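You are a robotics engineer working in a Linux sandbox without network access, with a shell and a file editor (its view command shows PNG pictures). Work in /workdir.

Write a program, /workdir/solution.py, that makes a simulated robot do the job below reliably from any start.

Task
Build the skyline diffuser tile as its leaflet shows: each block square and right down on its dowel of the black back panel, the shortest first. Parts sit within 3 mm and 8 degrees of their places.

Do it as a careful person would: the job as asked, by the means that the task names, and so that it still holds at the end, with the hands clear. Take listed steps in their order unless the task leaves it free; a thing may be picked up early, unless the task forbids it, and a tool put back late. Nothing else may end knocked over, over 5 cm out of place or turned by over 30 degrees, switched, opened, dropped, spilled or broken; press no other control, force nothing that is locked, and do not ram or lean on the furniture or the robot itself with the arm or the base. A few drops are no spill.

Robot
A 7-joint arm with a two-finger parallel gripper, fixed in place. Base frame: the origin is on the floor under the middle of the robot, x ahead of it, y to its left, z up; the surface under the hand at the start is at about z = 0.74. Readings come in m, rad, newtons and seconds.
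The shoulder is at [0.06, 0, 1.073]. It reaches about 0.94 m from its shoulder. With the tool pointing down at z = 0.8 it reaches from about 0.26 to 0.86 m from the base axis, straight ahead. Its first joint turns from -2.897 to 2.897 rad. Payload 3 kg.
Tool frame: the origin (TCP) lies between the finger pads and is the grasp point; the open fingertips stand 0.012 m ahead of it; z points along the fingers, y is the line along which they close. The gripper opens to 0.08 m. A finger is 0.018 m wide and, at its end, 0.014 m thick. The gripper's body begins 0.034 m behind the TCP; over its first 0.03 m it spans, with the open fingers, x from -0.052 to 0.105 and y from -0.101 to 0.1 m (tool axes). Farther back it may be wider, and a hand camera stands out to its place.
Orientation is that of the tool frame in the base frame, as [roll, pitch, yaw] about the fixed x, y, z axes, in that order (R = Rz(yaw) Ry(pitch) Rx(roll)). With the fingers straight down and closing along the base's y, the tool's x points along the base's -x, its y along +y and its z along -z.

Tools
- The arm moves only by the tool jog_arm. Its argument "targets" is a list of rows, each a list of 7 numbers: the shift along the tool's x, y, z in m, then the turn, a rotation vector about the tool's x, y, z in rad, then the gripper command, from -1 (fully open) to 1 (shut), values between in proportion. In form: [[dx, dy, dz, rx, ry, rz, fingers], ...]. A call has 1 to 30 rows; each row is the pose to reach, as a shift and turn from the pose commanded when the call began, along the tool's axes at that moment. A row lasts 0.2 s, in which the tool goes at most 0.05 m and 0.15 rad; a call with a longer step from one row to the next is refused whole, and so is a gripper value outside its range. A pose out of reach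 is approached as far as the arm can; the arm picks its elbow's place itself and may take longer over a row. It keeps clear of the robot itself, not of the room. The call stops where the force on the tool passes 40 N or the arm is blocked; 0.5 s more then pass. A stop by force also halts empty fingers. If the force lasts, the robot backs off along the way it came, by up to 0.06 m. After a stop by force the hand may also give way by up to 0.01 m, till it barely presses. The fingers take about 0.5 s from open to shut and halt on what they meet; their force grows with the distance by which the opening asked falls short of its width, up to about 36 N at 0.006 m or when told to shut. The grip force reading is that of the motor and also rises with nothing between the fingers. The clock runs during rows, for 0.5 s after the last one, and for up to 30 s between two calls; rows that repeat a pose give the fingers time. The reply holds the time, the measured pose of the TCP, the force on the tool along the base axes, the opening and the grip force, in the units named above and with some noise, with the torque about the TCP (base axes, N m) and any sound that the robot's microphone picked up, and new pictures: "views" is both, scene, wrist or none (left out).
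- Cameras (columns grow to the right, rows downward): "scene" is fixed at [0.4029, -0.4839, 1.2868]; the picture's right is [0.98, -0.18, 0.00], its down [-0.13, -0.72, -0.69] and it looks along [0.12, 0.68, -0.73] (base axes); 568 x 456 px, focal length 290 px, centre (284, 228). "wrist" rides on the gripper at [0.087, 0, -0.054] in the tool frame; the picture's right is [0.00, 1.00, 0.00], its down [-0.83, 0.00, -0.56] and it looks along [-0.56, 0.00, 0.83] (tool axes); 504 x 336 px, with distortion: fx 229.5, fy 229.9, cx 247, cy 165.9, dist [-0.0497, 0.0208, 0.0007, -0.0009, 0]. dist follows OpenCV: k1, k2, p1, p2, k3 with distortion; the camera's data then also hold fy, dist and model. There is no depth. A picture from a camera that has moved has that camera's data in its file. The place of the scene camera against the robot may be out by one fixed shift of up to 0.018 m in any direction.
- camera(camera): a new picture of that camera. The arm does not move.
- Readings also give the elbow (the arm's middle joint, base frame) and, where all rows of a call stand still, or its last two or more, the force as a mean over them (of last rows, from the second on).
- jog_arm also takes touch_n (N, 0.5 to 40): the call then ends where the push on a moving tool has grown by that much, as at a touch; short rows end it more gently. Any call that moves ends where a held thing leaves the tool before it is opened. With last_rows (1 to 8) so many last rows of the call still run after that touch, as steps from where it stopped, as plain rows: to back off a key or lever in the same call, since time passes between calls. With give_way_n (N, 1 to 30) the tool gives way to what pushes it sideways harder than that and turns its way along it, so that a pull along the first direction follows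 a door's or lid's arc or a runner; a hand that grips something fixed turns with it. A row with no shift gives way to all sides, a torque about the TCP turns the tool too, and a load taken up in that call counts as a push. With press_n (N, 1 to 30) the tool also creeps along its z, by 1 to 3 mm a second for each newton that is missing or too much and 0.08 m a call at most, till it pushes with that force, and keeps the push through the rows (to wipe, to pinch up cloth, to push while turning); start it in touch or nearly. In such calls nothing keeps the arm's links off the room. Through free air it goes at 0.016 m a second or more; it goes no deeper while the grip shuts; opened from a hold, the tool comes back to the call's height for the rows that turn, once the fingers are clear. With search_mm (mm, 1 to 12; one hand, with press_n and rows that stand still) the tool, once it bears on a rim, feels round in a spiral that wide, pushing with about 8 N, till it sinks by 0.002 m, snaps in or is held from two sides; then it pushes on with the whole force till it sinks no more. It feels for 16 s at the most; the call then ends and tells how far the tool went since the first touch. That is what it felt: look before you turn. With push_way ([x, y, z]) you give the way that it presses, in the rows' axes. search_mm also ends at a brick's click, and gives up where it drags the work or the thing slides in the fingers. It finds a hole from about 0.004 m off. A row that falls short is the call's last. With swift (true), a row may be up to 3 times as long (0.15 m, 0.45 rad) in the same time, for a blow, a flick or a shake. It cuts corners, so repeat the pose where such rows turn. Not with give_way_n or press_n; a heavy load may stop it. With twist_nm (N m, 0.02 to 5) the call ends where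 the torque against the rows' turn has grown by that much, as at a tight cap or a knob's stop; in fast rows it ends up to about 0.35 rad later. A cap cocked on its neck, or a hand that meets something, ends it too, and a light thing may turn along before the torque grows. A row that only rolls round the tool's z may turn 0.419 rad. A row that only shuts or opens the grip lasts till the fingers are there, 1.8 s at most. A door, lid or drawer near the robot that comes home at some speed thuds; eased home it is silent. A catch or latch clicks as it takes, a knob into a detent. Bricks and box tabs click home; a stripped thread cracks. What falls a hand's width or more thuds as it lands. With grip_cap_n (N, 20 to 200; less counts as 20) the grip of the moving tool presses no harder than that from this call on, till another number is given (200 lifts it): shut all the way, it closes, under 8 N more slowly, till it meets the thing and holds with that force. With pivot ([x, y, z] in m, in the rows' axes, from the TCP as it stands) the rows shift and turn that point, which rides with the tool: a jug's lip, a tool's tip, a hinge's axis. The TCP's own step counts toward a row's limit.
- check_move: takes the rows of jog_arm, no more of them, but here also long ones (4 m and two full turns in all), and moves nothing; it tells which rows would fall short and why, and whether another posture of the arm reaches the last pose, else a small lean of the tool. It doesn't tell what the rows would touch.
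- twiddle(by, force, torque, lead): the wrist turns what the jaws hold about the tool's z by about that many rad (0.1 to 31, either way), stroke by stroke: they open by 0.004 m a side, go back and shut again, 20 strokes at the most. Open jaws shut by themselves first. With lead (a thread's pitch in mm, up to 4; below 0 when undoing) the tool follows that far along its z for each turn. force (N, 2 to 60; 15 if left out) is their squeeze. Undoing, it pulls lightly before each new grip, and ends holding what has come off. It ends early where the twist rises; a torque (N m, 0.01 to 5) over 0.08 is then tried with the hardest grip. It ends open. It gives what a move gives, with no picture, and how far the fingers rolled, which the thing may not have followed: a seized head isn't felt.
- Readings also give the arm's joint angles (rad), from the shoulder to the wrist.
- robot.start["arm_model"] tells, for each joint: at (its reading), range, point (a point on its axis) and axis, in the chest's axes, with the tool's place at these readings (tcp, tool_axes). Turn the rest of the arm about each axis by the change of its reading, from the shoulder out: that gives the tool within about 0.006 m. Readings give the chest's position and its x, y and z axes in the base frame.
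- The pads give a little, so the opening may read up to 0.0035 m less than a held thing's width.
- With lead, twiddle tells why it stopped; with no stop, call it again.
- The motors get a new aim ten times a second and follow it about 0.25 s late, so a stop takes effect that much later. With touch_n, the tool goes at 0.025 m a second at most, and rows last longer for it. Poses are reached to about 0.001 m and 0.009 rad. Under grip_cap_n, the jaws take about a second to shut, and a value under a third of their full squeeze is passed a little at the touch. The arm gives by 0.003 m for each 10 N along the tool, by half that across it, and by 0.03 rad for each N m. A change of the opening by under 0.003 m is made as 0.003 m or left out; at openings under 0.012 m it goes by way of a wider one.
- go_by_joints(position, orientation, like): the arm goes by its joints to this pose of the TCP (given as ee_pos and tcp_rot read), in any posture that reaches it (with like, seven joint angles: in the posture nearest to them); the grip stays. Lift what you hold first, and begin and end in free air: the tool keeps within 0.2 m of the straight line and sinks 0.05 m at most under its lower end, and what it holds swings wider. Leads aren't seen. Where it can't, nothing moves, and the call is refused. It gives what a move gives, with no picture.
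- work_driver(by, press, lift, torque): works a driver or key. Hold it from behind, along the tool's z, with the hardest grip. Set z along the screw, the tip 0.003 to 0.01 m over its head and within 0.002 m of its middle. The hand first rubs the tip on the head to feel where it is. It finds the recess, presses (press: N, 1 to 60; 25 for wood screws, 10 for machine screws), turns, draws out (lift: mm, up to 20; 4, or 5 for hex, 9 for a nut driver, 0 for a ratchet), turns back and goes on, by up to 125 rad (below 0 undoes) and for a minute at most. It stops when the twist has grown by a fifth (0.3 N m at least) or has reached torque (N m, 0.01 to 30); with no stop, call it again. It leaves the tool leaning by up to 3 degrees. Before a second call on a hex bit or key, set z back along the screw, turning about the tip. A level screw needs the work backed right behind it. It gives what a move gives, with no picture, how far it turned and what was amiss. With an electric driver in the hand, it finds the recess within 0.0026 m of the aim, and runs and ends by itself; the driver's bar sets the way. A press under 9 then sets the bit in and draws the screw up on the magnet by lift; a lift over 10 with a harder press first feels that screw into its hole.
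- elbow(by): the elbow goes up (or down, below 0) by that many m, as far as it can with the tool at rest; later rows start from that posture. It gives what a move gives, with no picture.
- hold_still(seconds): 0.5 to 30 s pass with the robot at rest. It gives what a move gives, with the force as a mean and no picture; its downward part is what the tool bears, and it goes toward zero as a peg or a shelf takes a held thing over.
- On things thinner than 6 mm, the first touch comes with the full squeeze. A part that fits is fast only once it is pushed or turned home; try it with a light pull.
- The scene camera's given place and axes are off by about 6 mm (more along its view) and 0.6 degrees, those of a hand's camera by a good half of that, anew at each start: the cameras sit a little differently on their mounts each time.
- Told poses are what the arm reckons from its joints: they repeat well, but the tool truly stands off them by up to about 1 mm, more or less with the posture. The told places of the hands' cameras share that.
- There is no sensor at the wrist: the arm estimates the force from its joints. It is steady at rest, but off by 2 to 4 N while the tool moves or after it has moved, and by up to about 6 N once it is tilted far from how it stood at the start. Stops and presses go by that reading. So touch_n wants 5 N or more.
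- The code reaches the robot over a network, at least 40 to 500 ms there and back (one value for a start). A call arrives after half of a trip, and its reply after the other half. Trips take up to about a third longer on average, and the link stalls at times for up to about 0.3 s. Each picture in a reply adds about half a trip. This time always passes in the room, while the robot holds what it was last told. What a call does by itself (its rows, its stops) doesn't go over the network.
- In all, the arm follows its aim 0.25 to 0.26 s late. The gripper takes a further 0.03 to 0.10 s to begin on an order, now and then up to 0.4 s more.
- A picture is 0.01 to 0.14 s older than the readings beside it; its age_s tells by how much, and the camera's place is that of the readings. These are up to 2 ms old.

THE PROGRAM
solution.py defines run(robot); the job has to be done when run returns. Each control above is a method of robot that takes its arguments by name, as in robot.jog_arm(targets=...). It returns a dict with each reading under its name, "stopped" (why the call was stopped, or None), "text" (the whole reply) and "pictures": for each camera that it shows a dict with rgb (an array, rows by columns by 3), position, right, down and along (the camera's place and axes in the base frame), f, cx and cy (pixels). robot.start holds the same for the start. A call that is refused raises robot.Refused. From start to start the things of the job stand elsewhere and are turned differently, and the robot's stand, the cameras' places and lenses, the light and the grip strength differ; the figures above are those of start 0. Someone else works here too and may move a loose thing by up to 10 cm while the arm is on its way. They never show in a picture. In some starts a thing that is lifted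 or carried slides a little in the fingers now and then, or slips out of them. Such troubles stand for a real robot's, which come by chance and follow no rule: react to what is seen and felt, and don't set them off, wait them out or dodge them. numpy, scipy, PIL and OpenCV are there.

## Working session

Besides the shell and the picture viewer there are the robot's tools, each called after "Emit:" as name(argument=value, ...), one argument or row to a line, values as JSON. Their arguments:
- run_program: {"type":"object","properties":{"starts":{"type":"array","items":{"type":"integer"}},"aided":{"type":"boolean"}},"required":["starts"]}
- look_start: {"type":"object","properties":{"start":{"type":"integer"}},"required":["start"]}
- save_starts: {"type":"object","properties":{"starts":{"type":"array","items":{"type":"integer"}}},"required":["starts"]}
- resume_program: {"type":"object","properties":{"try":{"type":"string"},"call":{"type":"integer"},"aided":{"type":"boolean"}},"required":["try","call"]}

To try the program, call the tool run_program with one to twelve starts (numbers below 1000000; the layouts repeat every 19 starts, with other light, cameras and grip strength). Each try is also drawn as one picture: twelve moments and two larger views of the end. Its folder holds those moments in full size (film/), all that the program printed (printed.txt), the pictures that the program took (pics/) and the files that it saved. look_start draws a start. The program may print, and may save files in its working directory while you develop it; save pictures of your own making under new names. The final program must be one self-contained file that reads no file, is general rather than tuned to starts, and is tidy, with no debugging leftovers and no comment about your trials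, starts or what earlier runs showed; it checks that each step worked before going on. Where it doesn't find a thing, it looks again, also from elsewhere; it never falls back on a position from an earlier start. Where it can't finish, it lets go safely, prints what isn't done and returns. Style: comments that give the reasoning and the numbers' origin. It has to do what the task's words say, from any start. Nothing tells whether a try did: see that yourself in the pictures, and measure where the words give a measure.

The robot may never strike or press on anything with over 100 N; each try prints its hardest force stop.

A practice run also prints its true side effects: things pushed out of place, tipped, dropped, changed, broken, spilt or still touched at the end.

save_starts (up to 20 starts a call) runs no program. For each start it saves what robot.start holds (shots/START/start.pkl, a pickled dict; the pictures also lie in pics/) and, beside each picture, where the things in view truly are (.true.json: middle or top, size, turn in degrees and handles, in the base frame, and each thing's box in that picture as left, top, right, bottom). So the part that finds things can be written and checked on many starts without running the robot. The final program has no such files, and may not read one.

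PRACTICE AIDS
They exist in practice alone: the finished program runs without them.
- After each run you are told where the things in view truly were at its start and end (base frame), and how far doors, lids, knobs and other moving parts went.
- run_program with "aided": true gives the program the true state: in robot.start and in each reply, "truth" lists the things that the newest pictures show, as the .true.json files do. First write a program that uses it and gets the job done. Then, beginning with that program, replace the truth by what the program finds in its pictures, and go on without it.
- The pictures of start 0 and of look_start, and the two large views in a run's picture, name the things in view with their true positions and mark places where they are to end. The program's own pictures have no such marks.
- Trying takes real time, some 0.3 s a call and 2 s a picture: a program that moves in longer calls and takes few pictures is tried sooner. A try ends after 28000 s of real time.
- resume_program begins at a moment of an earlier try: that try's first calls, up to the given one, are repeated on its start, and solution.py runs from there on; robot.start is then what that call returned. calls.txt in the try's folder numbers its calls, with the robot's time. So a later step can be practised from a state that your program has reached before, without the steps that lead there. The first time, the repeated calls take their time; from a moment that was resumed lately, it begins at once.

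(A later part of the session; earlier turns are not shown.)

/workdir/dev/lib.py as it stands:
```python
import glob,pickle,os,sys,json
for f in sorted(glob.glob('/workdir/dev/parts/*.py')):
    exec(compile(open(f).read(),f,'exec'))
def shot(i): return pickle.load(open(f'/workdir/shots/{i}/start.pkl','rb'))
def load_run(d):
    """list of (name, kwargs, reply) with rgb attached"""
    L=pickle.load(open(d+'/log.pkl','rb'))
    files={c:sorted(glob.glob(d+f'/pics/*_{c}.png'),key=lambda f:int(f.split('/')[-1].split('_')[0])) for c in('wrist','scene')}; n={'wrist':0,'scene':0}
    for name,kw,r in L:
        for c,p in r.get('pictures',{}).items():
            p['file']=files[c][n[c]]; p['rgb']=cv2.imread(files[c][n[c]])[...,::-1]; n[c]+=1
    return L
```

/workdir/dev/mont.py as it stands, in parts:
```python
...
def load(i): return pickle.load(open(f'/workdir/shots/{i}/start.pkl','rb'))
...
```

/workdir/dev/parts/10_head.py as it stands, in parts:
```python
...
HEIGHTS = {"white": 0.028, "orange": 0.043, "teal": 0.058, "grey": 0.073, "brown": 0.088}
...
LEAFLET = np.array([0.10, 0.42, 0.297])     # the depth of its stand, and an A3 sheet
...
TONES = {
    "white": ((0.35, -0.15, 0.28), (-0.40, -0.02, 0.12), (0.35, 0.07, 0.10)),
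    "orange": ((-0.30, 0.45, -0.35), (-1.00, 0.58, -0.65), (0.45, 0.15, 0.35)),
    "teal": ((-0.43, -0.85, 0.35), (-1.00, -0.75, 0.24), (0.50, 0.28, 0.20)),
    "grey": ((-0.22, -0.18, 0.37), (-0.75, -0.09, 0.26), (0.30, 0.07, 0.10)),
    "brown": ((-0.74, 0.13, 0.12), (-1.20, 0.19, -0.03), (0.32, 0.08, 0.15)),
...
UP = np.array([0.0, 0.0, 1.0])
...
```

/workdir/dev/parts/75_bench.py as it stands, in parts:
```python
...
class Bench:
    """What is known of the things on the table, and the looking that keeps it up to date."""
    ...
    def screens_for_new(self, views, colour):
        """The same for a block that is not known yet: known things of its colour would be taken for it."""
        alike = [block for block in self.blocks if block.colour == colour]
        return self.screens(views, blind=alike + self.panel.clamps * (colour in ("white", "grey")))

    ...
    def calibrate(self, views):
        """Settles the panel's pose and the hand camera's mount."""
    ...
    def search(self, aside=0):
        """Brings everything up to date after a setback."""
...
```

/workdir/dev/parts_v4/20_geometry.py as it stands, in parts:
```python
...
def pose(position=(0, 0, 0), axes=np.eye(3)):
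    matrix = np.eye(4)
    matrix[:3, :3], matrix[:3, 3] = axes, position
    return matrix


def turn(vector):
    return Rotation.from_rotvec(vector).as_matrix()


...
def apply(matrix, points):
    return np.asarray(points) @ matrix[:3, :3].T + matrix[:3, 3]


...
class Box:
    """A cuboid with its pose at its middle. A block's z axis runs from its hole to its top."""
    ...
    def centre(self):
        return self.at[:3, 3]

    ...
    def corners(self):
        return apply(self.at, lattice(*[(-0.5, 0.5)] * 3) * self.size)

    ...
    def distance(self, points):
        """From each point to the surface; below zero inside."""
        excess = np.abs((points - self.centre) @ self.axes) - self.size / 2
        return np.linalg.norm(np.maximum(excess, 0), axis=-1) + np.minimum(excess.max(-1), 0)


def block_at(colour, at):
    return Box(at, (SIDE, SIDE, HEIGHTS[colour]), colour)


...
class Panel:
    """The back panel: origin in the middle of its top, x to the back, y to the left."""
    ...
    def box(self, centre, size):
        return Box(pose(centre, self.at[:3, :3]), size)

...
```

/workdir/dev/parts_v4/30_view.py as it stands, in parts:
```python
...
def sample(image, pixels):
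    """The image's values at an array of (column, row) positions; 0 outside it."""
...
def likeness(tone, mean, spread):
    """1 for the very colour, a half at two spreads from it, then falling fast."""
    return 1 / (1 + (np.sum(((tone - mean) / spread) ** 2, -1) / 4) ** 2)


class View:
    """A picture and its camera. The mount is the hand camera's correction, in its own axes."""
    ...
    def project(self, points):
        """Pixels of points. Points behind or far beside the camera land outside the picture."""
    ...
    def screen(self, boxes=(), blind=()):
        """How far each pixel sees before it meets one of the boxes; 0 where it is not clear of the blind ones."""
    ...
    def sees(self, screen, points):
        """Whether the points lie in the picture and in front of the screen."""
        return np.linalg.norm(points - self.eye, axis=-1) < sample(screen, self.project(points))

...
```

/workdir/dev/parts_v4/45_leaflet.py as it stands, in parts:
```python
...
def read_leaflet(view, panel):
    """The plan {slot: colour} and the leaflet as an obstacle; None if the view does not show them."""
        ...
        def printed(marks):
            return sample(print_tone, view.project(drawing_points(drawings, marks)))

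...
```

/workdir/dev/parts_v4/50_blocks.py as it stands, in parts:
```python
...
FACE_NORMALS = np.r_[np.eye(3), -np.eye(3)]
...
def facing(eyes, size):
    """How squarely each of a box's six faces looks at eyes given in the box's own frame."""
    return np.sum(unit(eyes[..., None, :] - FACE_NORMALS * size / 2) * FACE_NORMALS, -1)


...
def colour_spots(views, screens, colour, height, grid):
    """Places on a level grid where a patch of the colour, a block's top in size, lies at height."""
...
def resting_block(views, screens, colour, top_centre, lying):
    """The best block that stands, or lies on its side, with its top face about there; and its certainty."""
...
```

View /tmp/a.png

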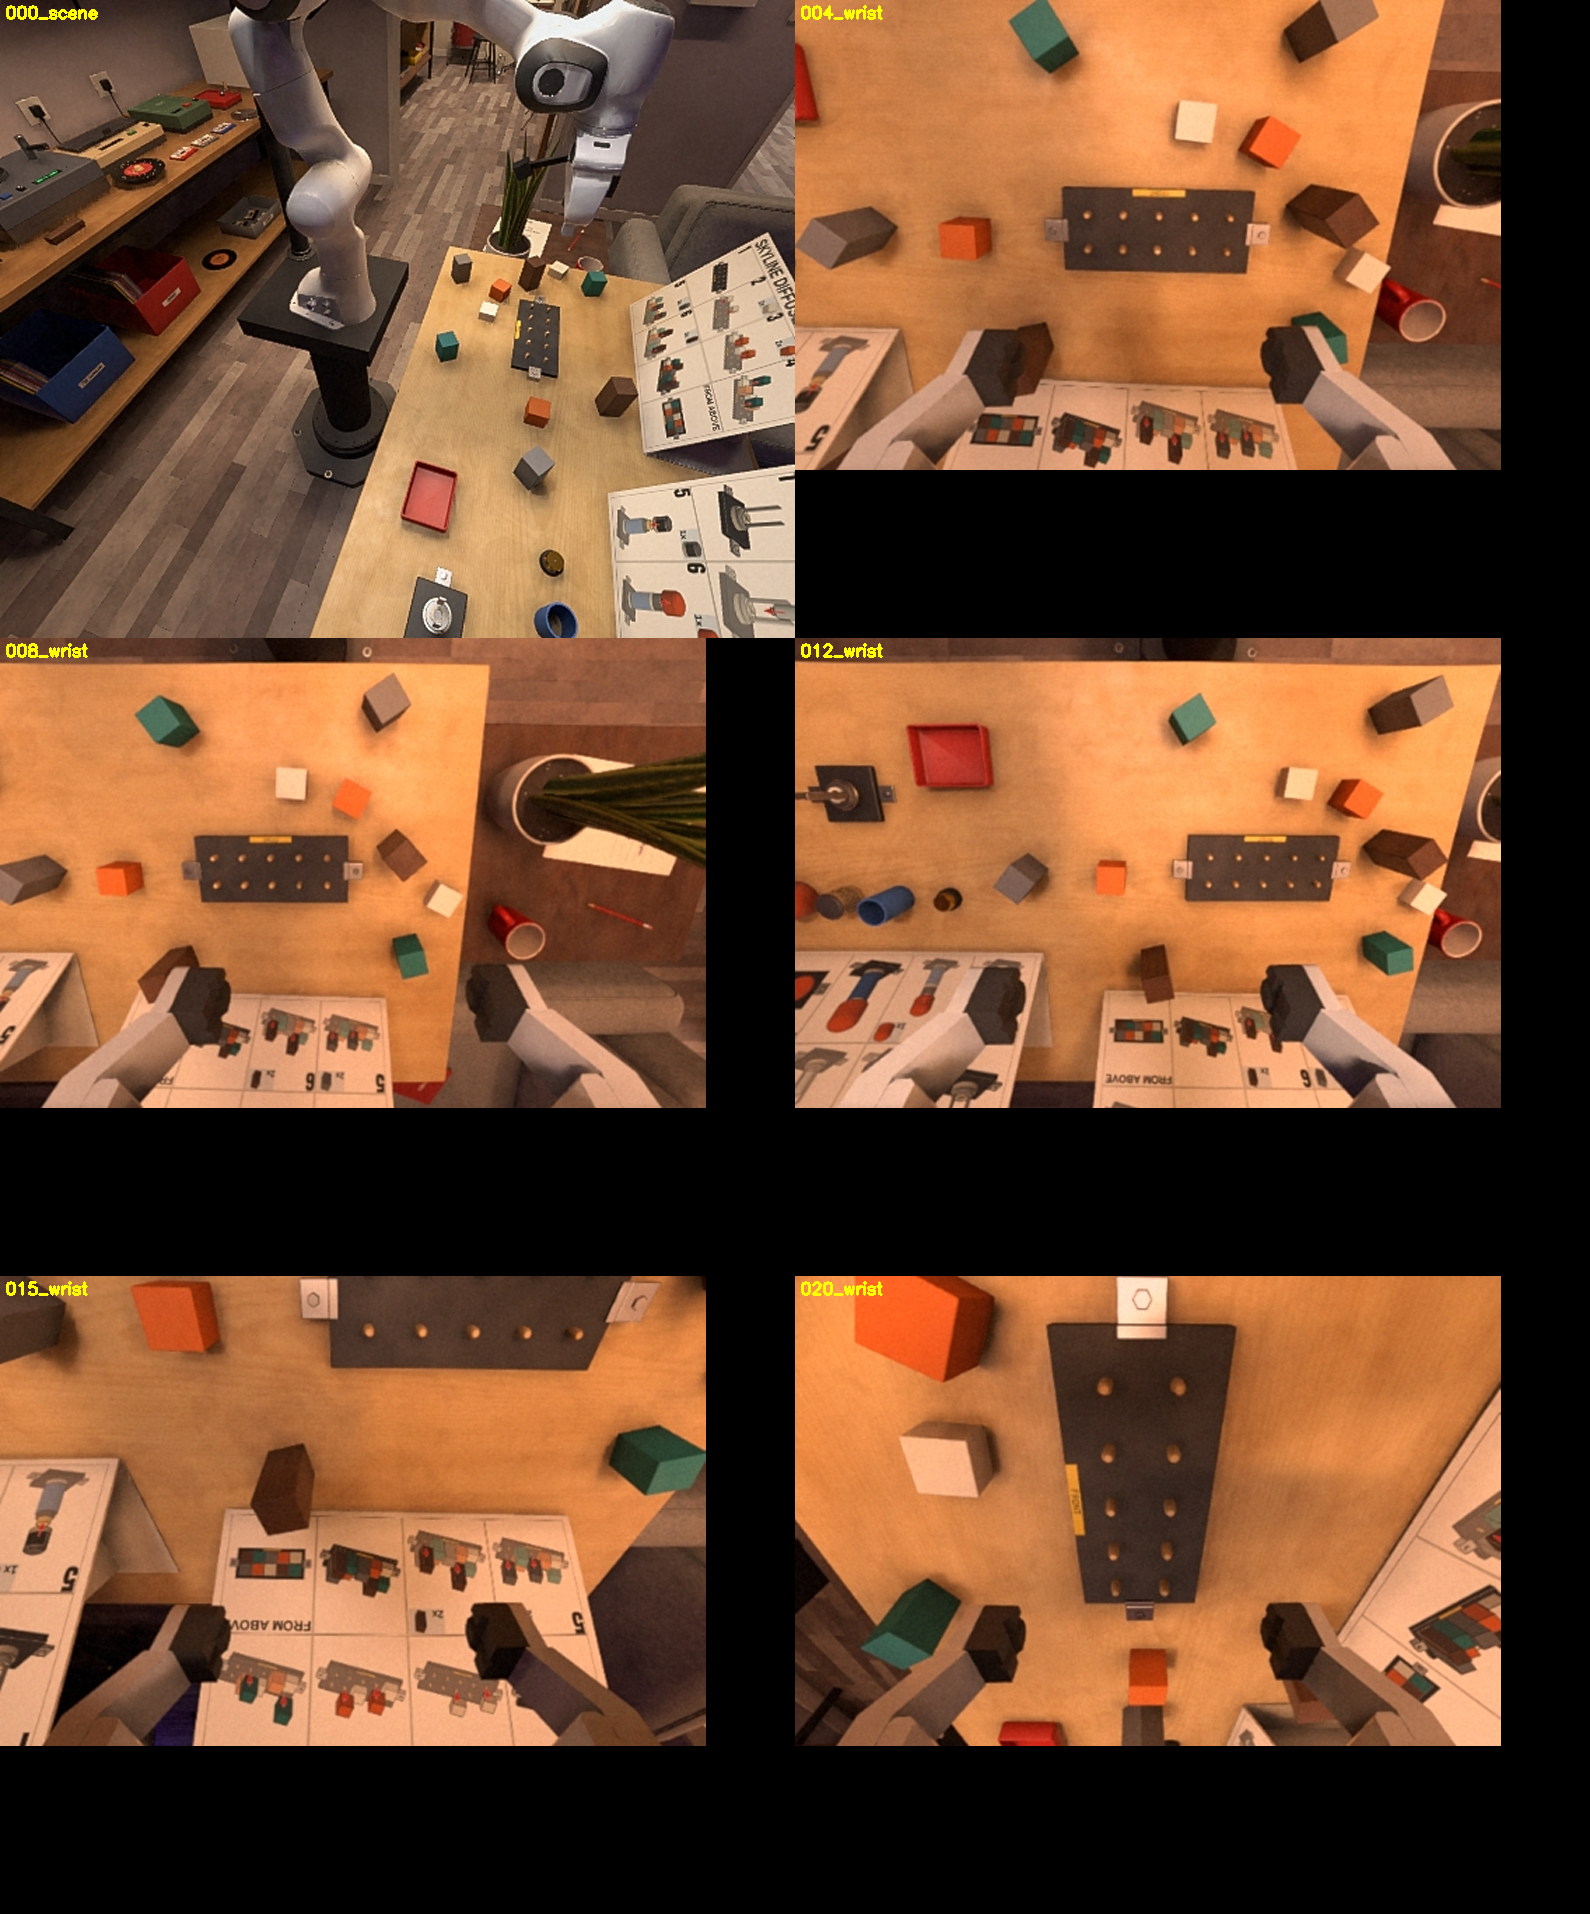

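```bash
cd /workdir/dev; export OMP_NUM_THREADS=1 OPENBLAS_NUM_THREADS=1; cat > t50.py <<'E'
from lib import *
import re
def bench_of(d):
    L=load_run(d); views=[]; last=None
    for name,kw,r in L[:60]:
        if 'ee_pos' in r and name not in('check_move','camera'): last=r
        if name=='camera': views.append(View({**last,**r}))
    views=views[:8]
    txt=open(d+'/printed.txt').read()
    m=re.search(r'panel \[(.*)\] (\S+)',txt); panel=Panel(pose(np.array(m[1].split(),float),turn(float(m[2])*UP)))
    b=Bench(type('A',(),{})()); b.panel=panel; b.calibrate(views)
    wide=views[:4]
    for v in reversed(wide):
        q=read_leaflet(v,b.panel)
        if q: break
    b.plan,b.leaflets=q[0],[q[1]]
    return b,wide,views
if __name__=='__main__':
    b,wide,views=bench_of('/workdir/runs/024_start2007')
    print(b.leaflets[0].corners.round(3))
    p=np.array([.692,-.122,.74+.088])
    sc=b.screens_for_new(wide,'brown')
    for v,s in zip(wide,sc):
        px=v.project(p); print(px.round(), v.sees(s,p[None]), sample(v.tone,px[None]).round(2), likeness(sample(v.tone,px[None]),*np.array(TONES['brown'])[[0,2]]).round(2))
    print([x.round(3) for x in colour_spots(wide,sc,'brown',.088,b.whole_grid)])
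    print(resting_block(wide,sc,'brown',p,False)[1], b.leaflets[0].distance(p))
    for v in wide:
        px=v.project(np.array([[.507,.217,.828],[.79,0,.80],[.78,-.4,.78]])); print(sample(v.tone,px).round(2).tolist())
E
python3 t50.py
```

```text
panel [0.5408 0.0348 0.7539] 0.0002 0.97
[[ 0.753 -0.207  0.74 ]
 [ 0.882 -0.212  1.007]
 [ 0.769  0.213  0.74 ]
 [ 0.898  0.208  1.007]
 [ 0.843 -0.21   0.697]
 [ 0.972 -0.215  0.964]
 [ 0.859  0.21   0.697]
 [ 0.988  0.205  0.964]]
[155. 272.] [False] [[-1.63  0.05  0.  ]] [0.15]
[111. 250.] [False] [[-0.88  0.26  0.07]] [0.63]
[259. 250.] [ True] [[-1.1   0.29 -0.09]] [0.24]
[200. 171.] [ True] [[-1.53  0.37 -0.3 ]] [0.03]
[array([0.282, 0.211, 0.828]), array([ 0.852, -0.236,  0.828]), array([ 0.288, -0.491,  0.828]), array([ 0.285, -0.017,  0.828]), array([ 0.288, -0.44 ,  0.828]), array([ 0.285, -0.2  ,  0.828]), array([ 0.288, -0.362,  0.828]), array([ 0.288, -0.257,  0.828]), array([0.507, 0.214, 0.828]), array([ 0.288, -0.323,  0.828]), array([0.414, 0.367, 0.828]), array([ 0.438, -0.362,  0.828]), array([0.282, 0.415, 0.828]), array([ 0.432, -0.545,  0.828]), array([ 0.432, -0.542,  0.828]), array([0.612, 0.388, 0.828])]
0.3239787822096931 0.09587365583692502
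[[-0.9100000262260437, 0.20000000298023224, -0.03999999910593033], [-0.07000000029802322, -0.07000000029802322, 0.1899999976158142], [0.07000000029802322, -0.11999999731779099, 0.2199999988079071]]
[[-0.6899999976158142, 0.18000000715255737, 0.10999999940395355], [-0.07000000029802322, -0.05000000074505806, 0.28999999165534973], [0.12999999523162842, -0.07999999821186066, 0.2800000011920929]]
[[-0.7699999809265137, 0.23999999463558197, 0.05000000074505806], [-0.05999999865889549, -0.009999999776482582, 0.1899999976158142], [-1.0199999809265137, -0.09000000357627869, 0.3799999952316284]]
[[0.0, 0.0, 0.0], [-0.25, 0.07999999821186066, -0.14000000059604645], [0.03999999910593033, -0.019999999552965164, 0.019999999552965164]]
```

```bash
cd /workdir/runs; for f in */printed.txt; do n=$(grep -m1 '^plan' $f | sed 's/.*leaflets/leaflets/'); echo "${f%/printed.txt} $n"; done | awk '{print $2,$3,$4,$5}' | sort | uniq -c; for f in 01[2-9]*/printed.txt 02*/printed.txt; do grep -m1 '^plan' $f | grep -v 'blocks 10' | sed "s|.*leaflets|$f|"; done; ls | wc -l; ls | sed 's/_.*//' | uniq -c | tr '\n' ' '; ls ../shots | tr '\n' ' '; ls ../shots/12 ../shots/12/pics; cat ../dev/t42.py | head -30
```

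```text
     18    
      1 leaflets 1 blocks 10
      1 leaflets 1 blocks 9
     64 leaflets 2 blocks 10
      1 leaflets 2 blocks 6
      4 leaflets 2 blocks 9
015_start19/printed.txt 2 blocks 9
016_start22/printed.txt 2 blocks 9
017_start23/printed.txt 2 blocks 9
020_start1009/printed.txt 2 blocks 6
024_start2007/printed.txt 1 blocks 9
89
      1 002       1 003       1 004       1 006      10 007       1 008       8 009       1 010       2 011       3 012       1 013       1 014       1 015       1 016       4 017       1 018       7 019      12 020       8 021       6 022       6 023      12 024 0 1 10 11 12 13 14 15 16 17 18 19 2 20 21 22 23 24 25 26 27 28 29 3 30 31 32 33 34 35 36 37 4 5 6 7 8 9 ../shots/12:
pics
start.pkl

../shots/12/pics:
000_scene.json
000_scene.png
000_scene.true.json
000_wrist.json
000_wrist.png
000_wrist.true.json
# plain plan on every layout, with the route heights
from t20 import *
for lay in sorted(B):
    s=Sim(B[lay]); b=s.bench; hs=[]
    take0=s.take
    def take(m):
        r=b.route(*m.ends,m.block.moved_to(np.linalg.inv(m.grip))); hs.append(int(100*(r[0][2,3]-.74))); take0(m)
    s.take=take
    try:
        while s.step(): pass
    except Setback as e: s.log.append(str(e))
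    sys.stdout.write('%d %s | %s\n'%(lay,' '.join(s.log),max(hs)))
```

```bash
cd /workdir/dev; python3 -c "
import json
j=json.load(open('../shots/12/pics/000_scene.true.json'))
print(type(j), j.keys() if isinstance(j,dict) else '')
for t in (j if isinstance(j,list) else j['things']): print(t)
" | cut -c1-220; cat wrap.py
```

```text
<class 'dict'> dict_keys(['time_s', 'things'])
{'name': 'white diffuser block', 'centre': [0.582, 0.291, 0.754], 'size': [0.04, 0.04, 0.028], 'yaw': 153.0, 'tilt': 0, 'foot_top_z': [0.74, 0.768], 'box': [231, 204, 244, 215]}
{'name': 'white diffuser block', 'centre': [0.415, 0.07, 0.754], 'size': [0.04, 0.04, 0.028], 'yaw': -95.0, 'tilt': 0, 'foot_top_z': [0.74, 0.768], 'box': [196, 244, 211, 260]}
{'name': 'orange diffuser block', 'centre': [0.549, -0.189, 0.762], 'size': [0.04, 0.04, 0.043], 'yaw': 178.0, 'tilt': 0, 'foot_top_z': [0.74, 0.783], 'box': [260, 284, 280, 310]}
{'name': 'orange diffuser block', 'centre': [0.434, 0.152, 0.762], 'size': [0.04, 0.04, 0.043], 'yaw': -118.0, 'tilt': 0, 'foot_top_z': [0.74, 0.783], 'box': [197, 227, 214, 244]}
{'name': 'teal diffuser block', 'centre': [0.67, 0.243, 0.769], 'size': [0.04, 0.04, 0.058], 'yaw': -75.0, 'tilt': 0, 'foot_top_z': [0.74, 0.798], 'box': [255, 198, 269, 218]}
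{'name': 'teal diffuser block', 'centre': [0.339, -0.083, 0.769], 'size': [0.04, 0.04, 0.058], 'yaw': -147.0, 'tilt': 0, 'foot_top_z': [0.74, 0.798], 'box': [169, 274, 195, 304]}
{'name': 'grey diffuser block', 'centre': [0.545, -0.314, 0.777], 'size': [0.04, 0.04, 0.073], 'yaw': -40.0, 'tilt': 0, 'foot_top_z': [0.74, 0.813], 'box': [276, 314, 299, 353]}
{'name': 'grey diffuser block', 'centre': [0.32, 0.191, 0.777], 'size': [0.04, 0.04, 0.073], 'yaw': -57.0, 'tilt': 0, 'foot_top_z': [0.74, 0.813], 'box': [158, 219, 180, 246]}
{'name': 'brown diffuser block', 'centre': [0.692, -0.122, 0.784], 'size': [0.04, 0.04, 0.088], 'yaw': 14.0, 'tilt': 0, 'foot_top_z': [0.74, 0.828], 'box': [298, 244, 319, 278]}
{'name': 'brown diffuser block', 'centre': [0.506, 0.217, 0.784], 'size': [0.04, 0.04, 0.088], 'yaw': 43.0, 'tilt': 0, 'foot_top_z': [0.74, 0.828], 'box': [212, 202, 230, 230]}
{'name': 'red scrap tray', 'centre': [0.38, -0.405, 0.752], 'size': [0.1, 0.08, 0.025], 'yaw': -90.0, 'tilt': 0, 'foot_top_z': [0.74, 0.765], 'box': [196, 376, 252, 456]}


_run = run
def run(robot):
    import pickle, traceback
    log = []
    start = dict(robot.start)
    if 'scene' not in start.get('pictures', {}):
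        start.update(robot.jog_arm(targets=[[0, 0, -0.02, 0, 0, 0, -1]] * 3, views='both'))
    def keep(name, kw, r):
        q = {k: v for k, v in r.items() if k not in ('scene', 'wrist')}
        q['pictures'] = {c: {a: b for a, b in p.items() if a != 'rgb'} for c, p in r.get('pictures', {}).items()}
        log.append((name, kw, q))
    class Proxy:
        Refused = robot.Refused
        def __getattr__(self, name):
            def call(**kw):
                r = getattr(robot, name)(**kw)
                keep(name, kw, r)
                return r
            return call
    Proxy.start = start
    keep('start', {}, start)
    try:
        _run(Proxy())
    except Exception:
        traceback.print_exc(file=__import__('sys').stdout)
    pickle.dump(log, open('log.pkl', 'wb'))
    print('\n' * 3000)
```

```bash
cd /workdir/dev; export OMP_NUM_THREADS=1 OPENBLAS_NUM_THREADS=1; cat > t51.py <<'E'
# cache survey data of all runs
from t50 import *
import io,contextlib
truth={}
for lay in range(19):
    T={}
    for s in (lay,lay+19):
        for c in('scene','wrist'):
            for t in json.load(open(f'/workdir/shots/{s}/pics/000_{c}.true.json'))['things']:
                T[(t['name'],tuple(np.round(t['centre'][:2],2)))]=t
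    truth[lay]=list(T.values())
    print(lay,sum('diffuser block' in t['name'] for t in T.values()),end='; ')
out={}
for d in sorted(glob.glob('/workdir/runs/0*')):
    try:
        with contextlib.redirect_stdout(io.StringIO()):
            b,wide,views=bench_of(d)
        txt=open(d+'/printed.txt').read()
        out[d.split('/')[-1]]=dict(panel=b.panel.at,plan=b.plan,leaflet=b.leaflets[0].at,views=[dict(v.__dict__,rgb=v.rgb.astype(np.uint8)) for v in wide],lay=int(d.split('start')[-1])%19)
        for v in out[d.split('/')[-1]]['views']:
            for k in('tone','wood','slopes'): v.pop(k,None)
    except Exception as e: print(d[-12:],type(e).__name__,end=' ')
pickle.dump((truth,out),open('surveys.pkl','wb')); print(len(out))
E
time python3 t51.py
```

```text
0 10; 1 10; 2 10; 3 10; 4 10; 5 10; 6 10; 7 10; 8 11; 9 10; 10 10; 11 10; 12 10; 13 10; 14 10; 15 10; 16 10; 17 10; 18 10; s/002_start0 ValueError s/003_start0 ValueError s/004_start0 ValueError /010_start22 FileNotFoundError /013_start19 TypeError /014_start22 TypeError /018_start31 TypeError 82
real	1m14.346s
user	1m4.683s
sys	0m3.402s
```

```bash
cd /workdir/dev; export OMP_NUM_THREADS=1 OPENBLAS_NUM_THREADS=1; cat > t52.py <<'E'
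from lib import *
TRUTH,SURV=pickle.load(open('/workdir/dev/surveys.pkl','rb'))
def load(name):
    s=SURV[name]; b=Bench(type('A',(),{})()); b.panel=Panel(s['panel']); b.plan=s['plan']; b.leaflets=[Box(s['leaflet'],LEAFLET)]
    V=[]
    for d in s['views']:
        v=View.__new__(View); v.__dict__.update(d); v.rgb=v.rgb.astype(np.float32); V.append(v)
    T=[]
    for t in TRUTH[s['lay']]:
        if 'diffuser block' in t['name']:
            bl=block_at(t['name'].split()[0],pose(t['centre'],turn(np.radians(t['yaw'])*UP)))
            if all(np.linalg.norm(bl.centre-o.centre)>.02 for o in T): T.append(bl)
    return b,V,T
def distinct():
    seen=set()
    for n in sorted(SURV,reverse=True):
        k=n.split('start')[-1]
        if k not in seen: seen.add(k); yield n
if __name__=='__main__':
    rows=[]
    for n in distinct():
        b,V,T=load(n)
        for v in V:
            for bl in T:
                sc=v.screen([o for o in T if o is not bl]+b.leaflets)
                sq=facing((v.eye-bl.centre)@bl.axes,bl.size)
                for f,N in enumerate(FACE_NORMALS):
                    if sq[f]>.35:
                        p=apply(bl.at,N*bl.size/2)[None]
                        if v.sees(sc,p)[0]: rows.append((list(HEIGHTS).index(bl.colour),f==2,int(n.split('start')[-1]),*sample(v.tone,v.project(p))[0]))
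    np.save('tones.npy',np.array(rows))
    import matplotlib; matplotlib.use('Agg'); import matplotlib.pyplot as P
    R=np.array(rows); f,ax=P.subplots(2,2,figsize=(14,11)); cols=['y','orange','teal','grey','brown']
    for k,c in enumerate(HEIGHTS):
        for top,m in((1,'.'),(0,'+')):
            r=R[(R[:,0]==k)&(R[:,1]==top)]
            for j in(0,1):
                ax[0,j].plot(r[:,3],r[:,4+j],m,color=cols[k],ms=3)
                if c in('white','grey','brown'): ax[1,j].plot(r[:,3],r[:,4+j],m,color=cols[k],ms=3)
        t=np.array(TONES[c])
        for j in(0,1):
            ax[0,j].plot(t[:2,0],t[:2,1+j],'k-o')
            if c in('white','grey','brown'): ax[1,j].plot(t[:2,0],t[:2,1+j],'k-o')
    P.tight_layout(); P.savefig('/tmp/a.png',dpi=90)
E
python3 t52.py
```

```text
Traceback (most recent call last):
  File "/workdir/dev/t52.py", line 32, in <module>
    import matplotlib; matplotlib.use('Agg'); import matplotlib.pyplot as P
    ^^^^^^^^^^^^^^^^^
ModuleNotFoundError: No module named 'matplotlib'
```

View /tmp/a.png

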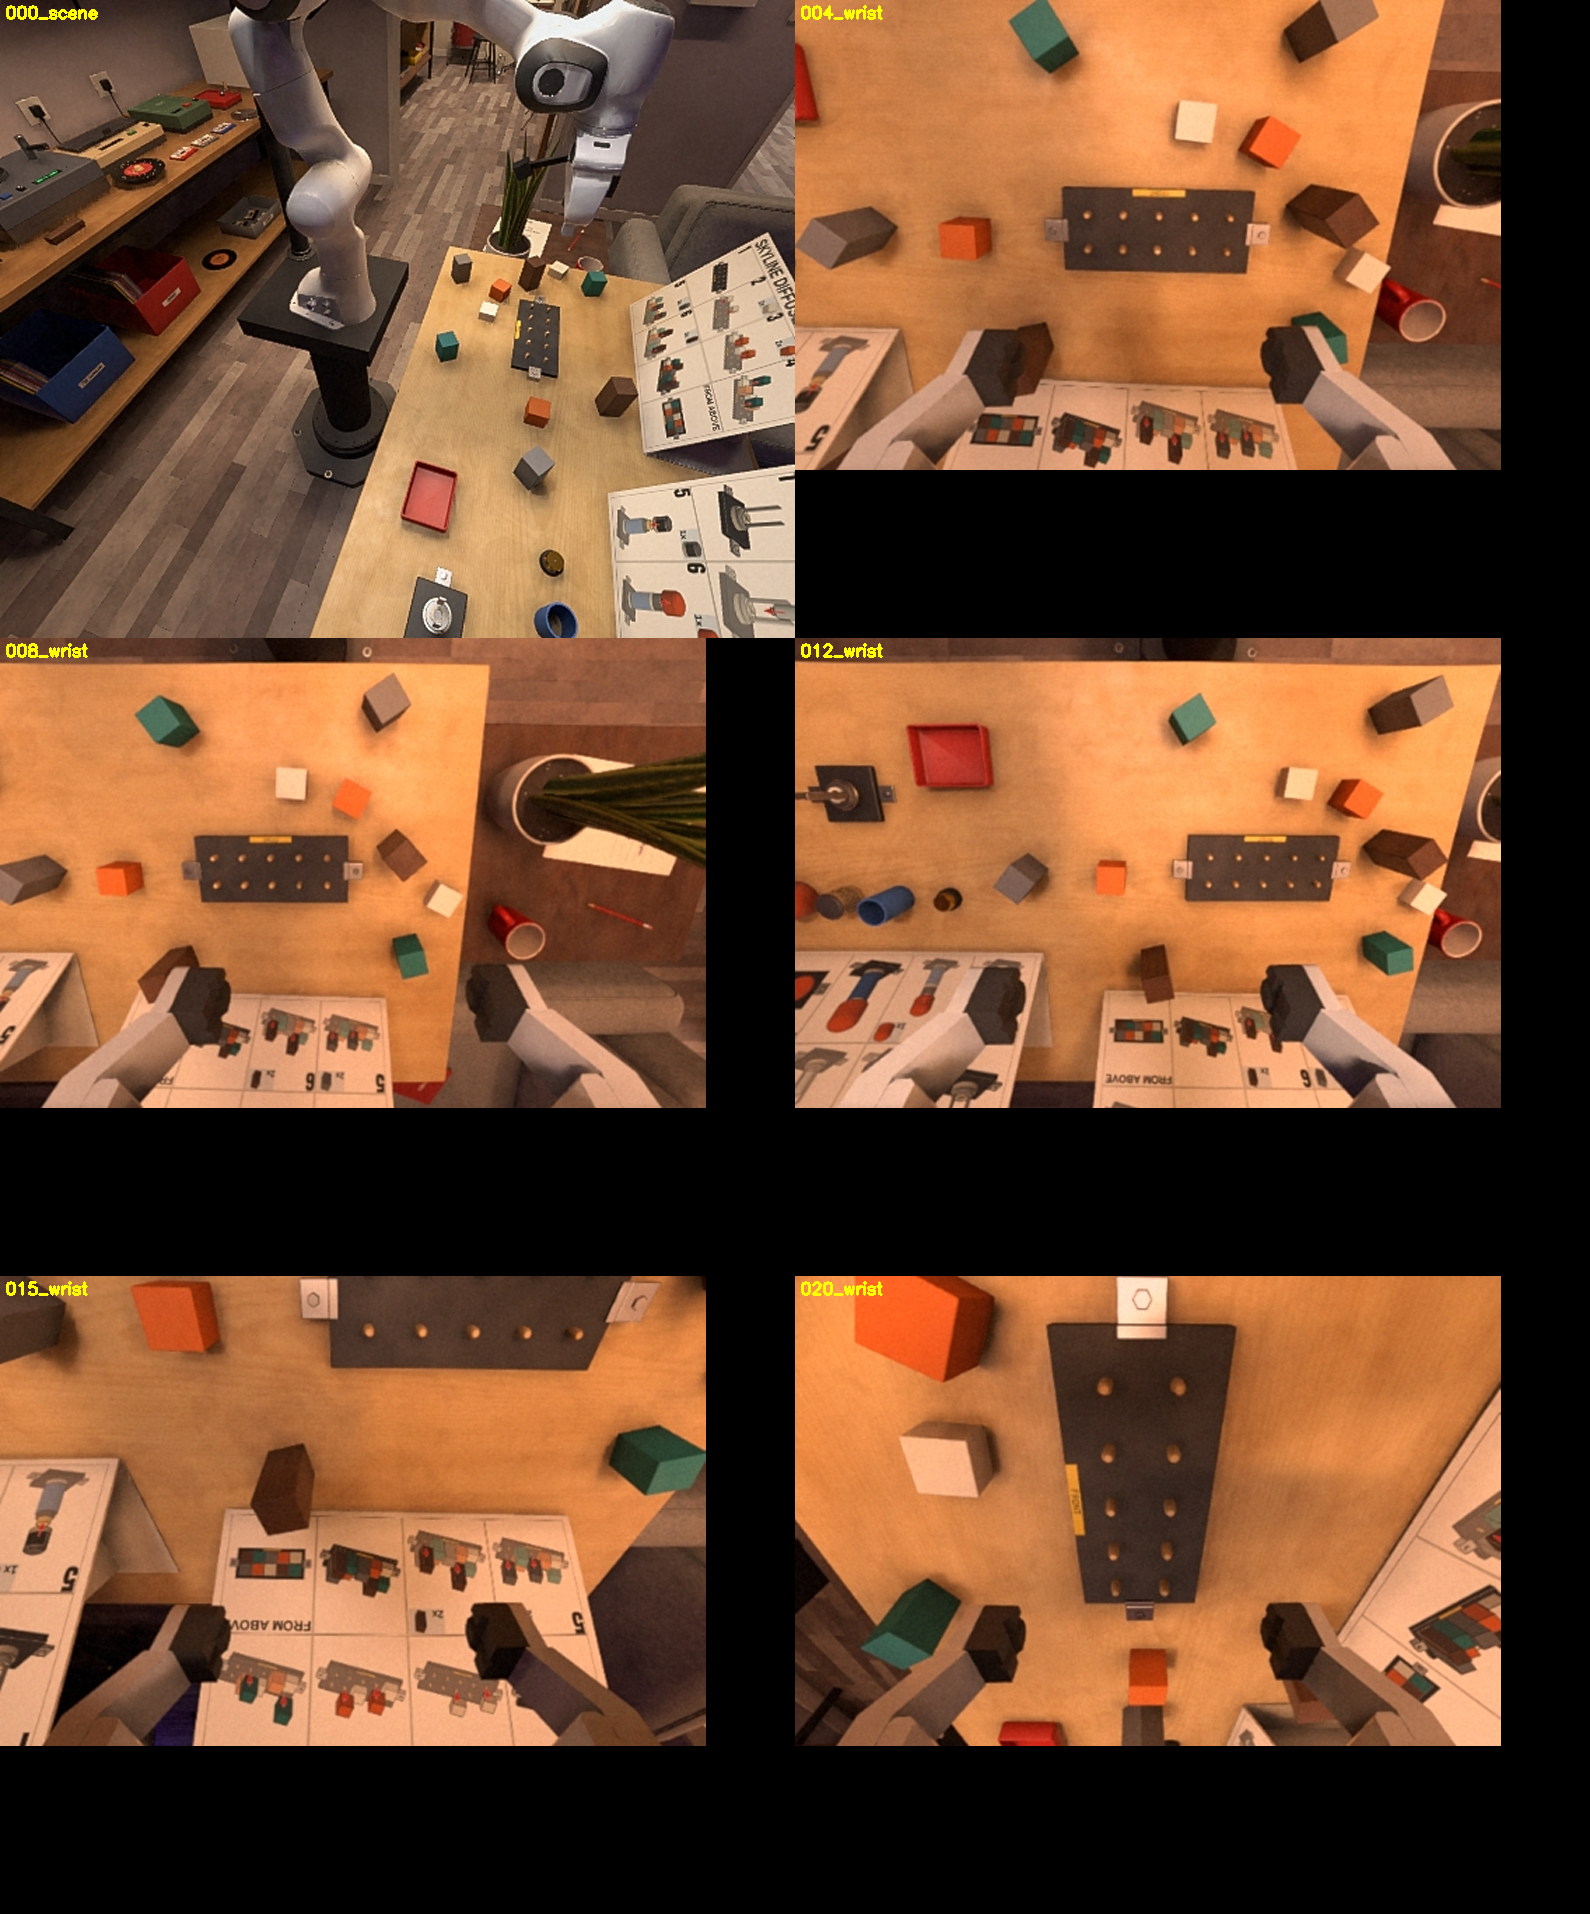

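```bash
cd /workdir/dev; cat > t53.py <<'E'
from lib import *
R=np.load('tones.npy')
cols=[(0,200,200),(0,120,255),(160,160,0),(120,120,120),(30,60,140)]
def panel(j,ks,yr):
    im=np.full((420,600,3),255,np.uint8)
    f=lambda x,y:(int((x+2.4)/3.2*600),int(420-(y-yr[0])/(yr[1]-yr[0])*420))
    for x in np.arange(-2,.8,.5): cv2.line(im,f(x,-9),f(x,9),(230,230,230)); cv2.putText(im,'%.1f'%x,(f(x,0)[0],415),0,.35,(0,0,0))
    for y in np.arange(-2,2,.2): cv2.line(im,f(-9,y),f(9,y),(230,230,230)); cv2.putText(im,'%.1f'%y,(0,f(0,y)[1]),0,.35,(0,0,0))
    for k in ks:
        for r in R[R[:,0]==k]:
            if r[1]: cv2.circle(im,f(r[3],r[4+j]),2,cols[k],-1)
            else: cv2.drawMarker(im,f(r[3],r[4+j]),cols[k],0,4)
        t=np.array(list(TONES.values())[k]); cv2.line(im,f(t[0,0],t[0,1+j]),f(t[1,0],t[1,1+j]),(0,0,0),2)
    return im
cv2.imwrite('/tmp/a.png',np.vstack([np.hstack([panel(j,ks,yr) for j in(0,1)]) for ks,yr in(((1,2),(-1.7,1.1)),((0,3,4),(-.6,.7)))]))
E
python3 t53.py
```

```text
(no output)
```

View /tmp/a.png

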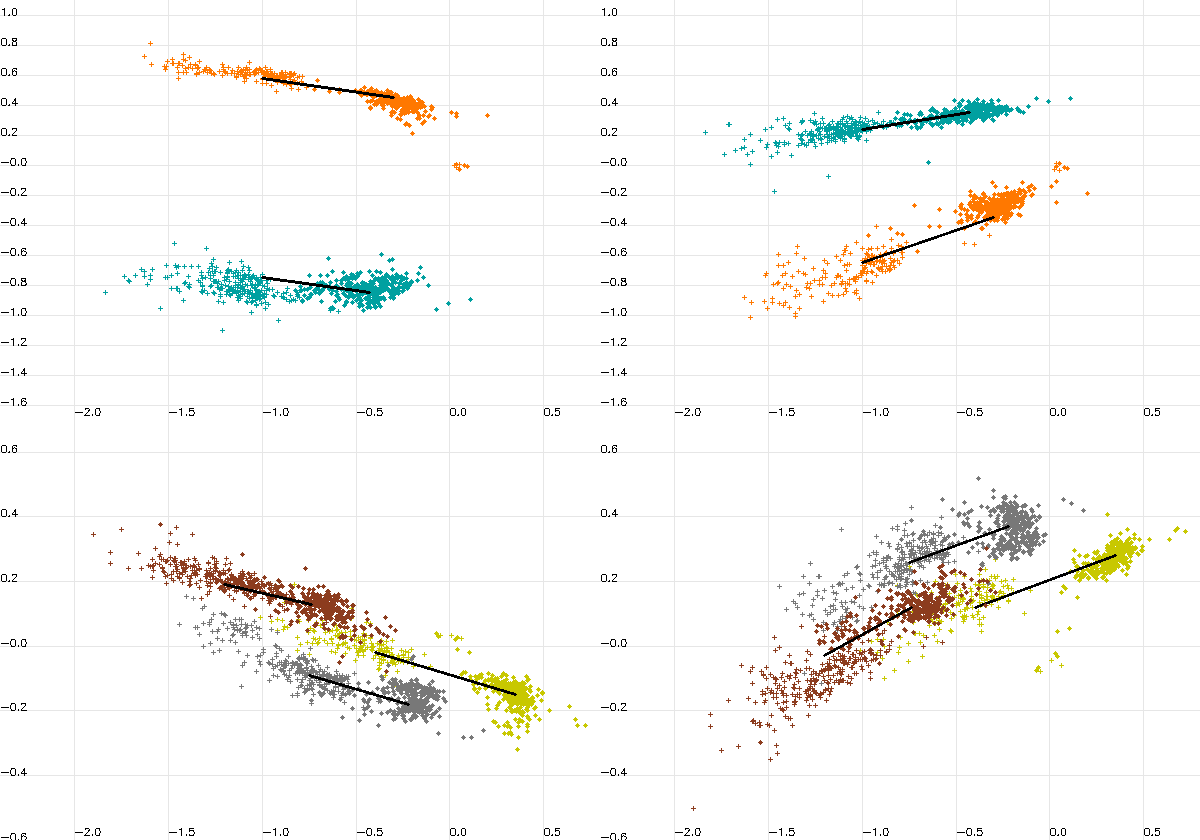

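```bash
cd /workdir/dev; export OMP_NUM_THREADS=1 OPENBLAS_NUM_THREADS=1; cp -r parts parts_v5; cat > t54.py <<'E'
from t52 import *
R=np.load('tones.npy')
for k,c in enumerate(HEIGHTS):
    r=R[R[:,0]==k]; r=r[np.linalg.norm(r[:,3:],axis=1)>.15]
    top=r[r[:,1]==1]; lit=np.percentile(top[:,3],60); s=lit-r[:,3]
    w=np.where(r[:,1]==1,1,2.)
    F=[np.polyfit(s,r[:,4+j],1,w=w) for j in(0,1)]; res=np.array([r[:,4+j]-np.polyval(F[j],s) for j in(0,1)]).T
    print(c,'lit %.2f %.2f %.2f'%(lit,F[0][1],F[1][1]),'drift %.2f %.2f'%(F[0][0],F[1][0]),'sd',res.std(0).round(3),'p99',np.percentile(abs(res),99,axis=0).round(2),
      'top shade',np.percentile(s[r[:,1]==1],[.5,5,50,95,99.5]).round(2),'side',np.percentile(s[r[:,1]==0],[.5,5,50,95,99.5]).round(2))
for lay in (0,3,12,18):
    for t in TRUTH[lay]:
        if 'diffuser block' not in t['name']: print(lay,t['name'],t['centre'],t['size'],t['yaw'],t['foot_top_z'])
E
python3 t54.py
```

```text
white lit 0.36 -0.16 0.28 drift 0.19 -0.19 sd [0.034 0.036] p99 [0.12 0.12] top shade [-0.32 -0.08  0.02  0.19  0.28] side [0.49 0.59 0.81 1.19 1.32]
orange lit -0.26 0.42 -0.29 drift 0.23 -0.50 sd [0.035 0.074] p99 [0.12 0.21] top shade [-0.29 -0.11  0.02  0.2   0.57] side [0.14 0.55 0.77 1.21 1.34]
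teal lit -0.40 -0.84 0.35 drift 0.06 -0.17 sd [0.067 0.044] p99 [0.21 0.14] top shade [-0.35 -0.16  0.03  0.33  0.42] side [0.31 0.5  0.73 1.12 1.33]
grey lit -0.18 -0.19 0.38 drift 0.20 -0.22 sd [0.041 0.055] p99 [0.1  0.14] top shade [-0.27 -0.11  0.02  0.31  0.53] side [0.31 0.39 0.61 1.08 1.2 ]
brown lit -0.66 0.12 0.11 drift 0.17 -0.34 sd [0.031 0.055] p99 [0.11 0.16] top shade [-0.33 -0.19  0.04  0.47  0.58] side [0.   0.26 0.58 0.91 1.15]
0 red scrap tray [0.53, -0.455, 0.752] [0.1, 0.08, 0.025] -90.0 [0.74, 0.765]
3 red scrap tray [0.38, -0.305, 0.752] [0.1, 0.08, 0.025] -90.0 [0.74, 0.765]
3 microphone capsule [0.59, -0.345, 0.753] [0.035, 0.035, 0.026] -90.0 [0.74, 0.766]
3 microphone sleeve [0.59, -0.425, 0.77] [0.042, 0.042, 0.06] -90.0 [0.74, 0.8]
12 red scrap tray [0.38, -0.405, 0.752] [0.1, 0.08, 0.025] -90.0 [0.74, 0.765]
12 snake plant [0.44, 0.49, 0.8] [0.168, 0.168, 0.5] 180.0 [0.55, 1.05]
18 red scrap tray [0.38, -0.405, 0.752] [0.1, 0.08, 0.025] -90.0 [0.74, 0.765]
18 microphone capsule [0.59, -0.445, 0.753] [0.035, 0.035, 0.026] -90.0 [0.74, 0.766]
18 microphone sleeve [0.59, -0.525, 0.77] [0.042, 0.042, 0.06] -90.0 [0.74, 0.8]
```

```bash
cd /workdir/dev; export OMP_NUM_THREADS=1 OPENBLAS_NUM_THREADS=1; cat > t55.py <<'E'
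# recall of standing blocks + other leaflet, on all cached surveys
from t52 import *
import io,contextlib
names=list(distinct())[int(sys.argv[1])::2]
out=[]
for n in names:
    b,V,T=load(n); good=[];bad=[]
    for c in HEIGHTS:
        sc=b.screens_for_new(V,c); best={}
        spots=[s for s in colour_spots(V,sc,c,HEIGHTS[c],b.whole_grid)]
        for k,s in enumerate(spots):
            if min(box.distance(s) for box in b.leaflets + b.panel.clamps) <= 0.01: continue
            bl,sure=resting_block(V,sc,c,s,False)
            m=[i for i,t in enumerate(T) if t.colour==c and np.linalg.norm(t.centre-bl.centre)<.006]
            if m: best[m[0]]=max(best.get(m[0],(0,0)),(round(sure,2),k))
            else: bad.append((round(sure,2),c,bl.centre.round(2)[:2].tolist(),any(t.distance(bl.centre)<.015 for t in T)))
        good+=[(*best.get(i,(0,99)),c) for i,t in enumerate(T) if t.colour==c]
    out.append((n,good,bad))
pickle.dump(out,open('/tmp/r55_%s.pkl'%sys.argv[1],'wb'))
E
cat > sum55.py <<'E'
import pickle,numpy as np
O=pickle.load(open('/tmp/r55_0.pkl','rb'))+pickle.load(open('/tmp/r55_1.pkl','rb'))
G=sorted((float(g[0]),g[1],g[2],n.split('start')[-1]) for n,good,bad in O for g in good)
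print(len(O),'true pct',np.percentile([g[0] for g in G],[2,5,10,25,50]),'lowest',G[:16])
print('rank',sorted(g[1] for g in G)[-25:])
for over in(True,False):
    B=sorted(((float(b[0]),b[1],b[2],n.split('start')[-1]) for n,good,bad in O for b in bad if b[3]==over),reverse=True)
    print('false, on a block' if over else 'false, elsewhere',B[:7])
E
time (python3 t55.py 0 & python3 t55.py 1; wait); python3 sum55.py; cat t31.py | head -40; cat sum31.py
```

```text
56 true pct [0.3634 0.6095 0.66   0.73   0.81  ] lowest [(0.0, 99, 'brown', '1009'), (0.0, 99, 'brown', '19'), (0.0, 99, 'brown', '2007'), (0.0, 99, 'brown', '23'), (0.0, 99, 'grey', '1009'), (0.0, 99, 'orange', '1009'), (0.0, 99, 'orange', '19'), (0.0, 99, 'white', '1009'), (0.0, 99, 'white', '19'), (0.0, 99, 'white', '19'), (0.33, 1, 'white', '2003'), (0.34, 1, 'white', '1015'), (0.47, 6, 'grey', '2007'), (0.48, 1, 'white', '17'), (0.51, 1, 'white', '2001'), (0.53, 2, 'white', '1009')]
rank [7, 7, 8, 8, 8, 8, 8, 9, 10, 10, 10, 10, 11, 11, 12, 99, 99, 99, 99, 99, 99, 99, 99, 99, 99]
false, on a block [(0.24, 'teal', [0.58, 0.25], '28'), (0.22, 'teal', [0.58, 0.25], '47'), (0.19, 'teal', [0.58, 0.25], '9'), (0.18, 'teal', [0.59, 0.24], '1016'), (0.18, 'teal', [0.58, 0.25], '2004'), (0.16, 'teal', [0.65, 0.3], '45'), (0.16, 'teal', [0.55, -0.31], '50')]
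false, elsewhere [(0.52, 'white', [0.67, 0.07], '19'), (0.46, 'orange', [0.79, -0.41], '19'), (0.31, 'white', [0.71, -0.01], '19'), (0.25, 'grey', [0.74, 0.47], '21'), (0.24, 'white', [0.01, 0.8], '1009'), (0.23, 'white', [0.01, 0.94], '7'), (0.23, 'white', [0.01, 0.8], '2')]
from cs import *
C=cases(); part=int(sys.argv[1]); N=int(sys.argv[2])
for k,c in list(enumerate(C))[part::N]:
    b,views=setup(c); t=time.time()
    with contextlib.redirect_stdout(io.StringIO()): blk,s=b.locate(views,c['colour'],c['spot'])
    old=Box(*c['found']) if c['found'] else None
    d=(np.linalg.norm(old.centre-blk.centre)*1000, np.degrees(np.arccos(min(1,abs(old.axes[:,2]@blk.axes[:,2]))))) if old and blk else (-1,-1)
    kind='same' if c['sure']>=SURE and s>=SURE and d[0]<2.5 and d[1]<3 else 'none' if c['sure']<SURE and s<SURE else 'DIFF'
    print(kind,k,c['run'][-4:],c['call'],c['colour'],c['spot'],len(views),'old %.2f new %.2f d %.1f %.0f'%(c['sure'],s,*d),blk.centre if blk else None,'%.1f'%(time.time()-t),flush=True)
import sys,re,numpy as np
R={'same':[],'none':[]}
for l in sys.stdin:
    if l[:4] in R: R[l[:4]].append([float(x) for x in re.search(r'old (\S+) new (\S+) d (\S+)',l).groups()])
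for k,v in R.items(): v=np.array(v); print(k,len(v),np.percentile(v,[0,10,50,90,100],axis=0).round(2).T.tolist())
real	1m53.201s
user	3m38.764s
sys	0m3.189s
```

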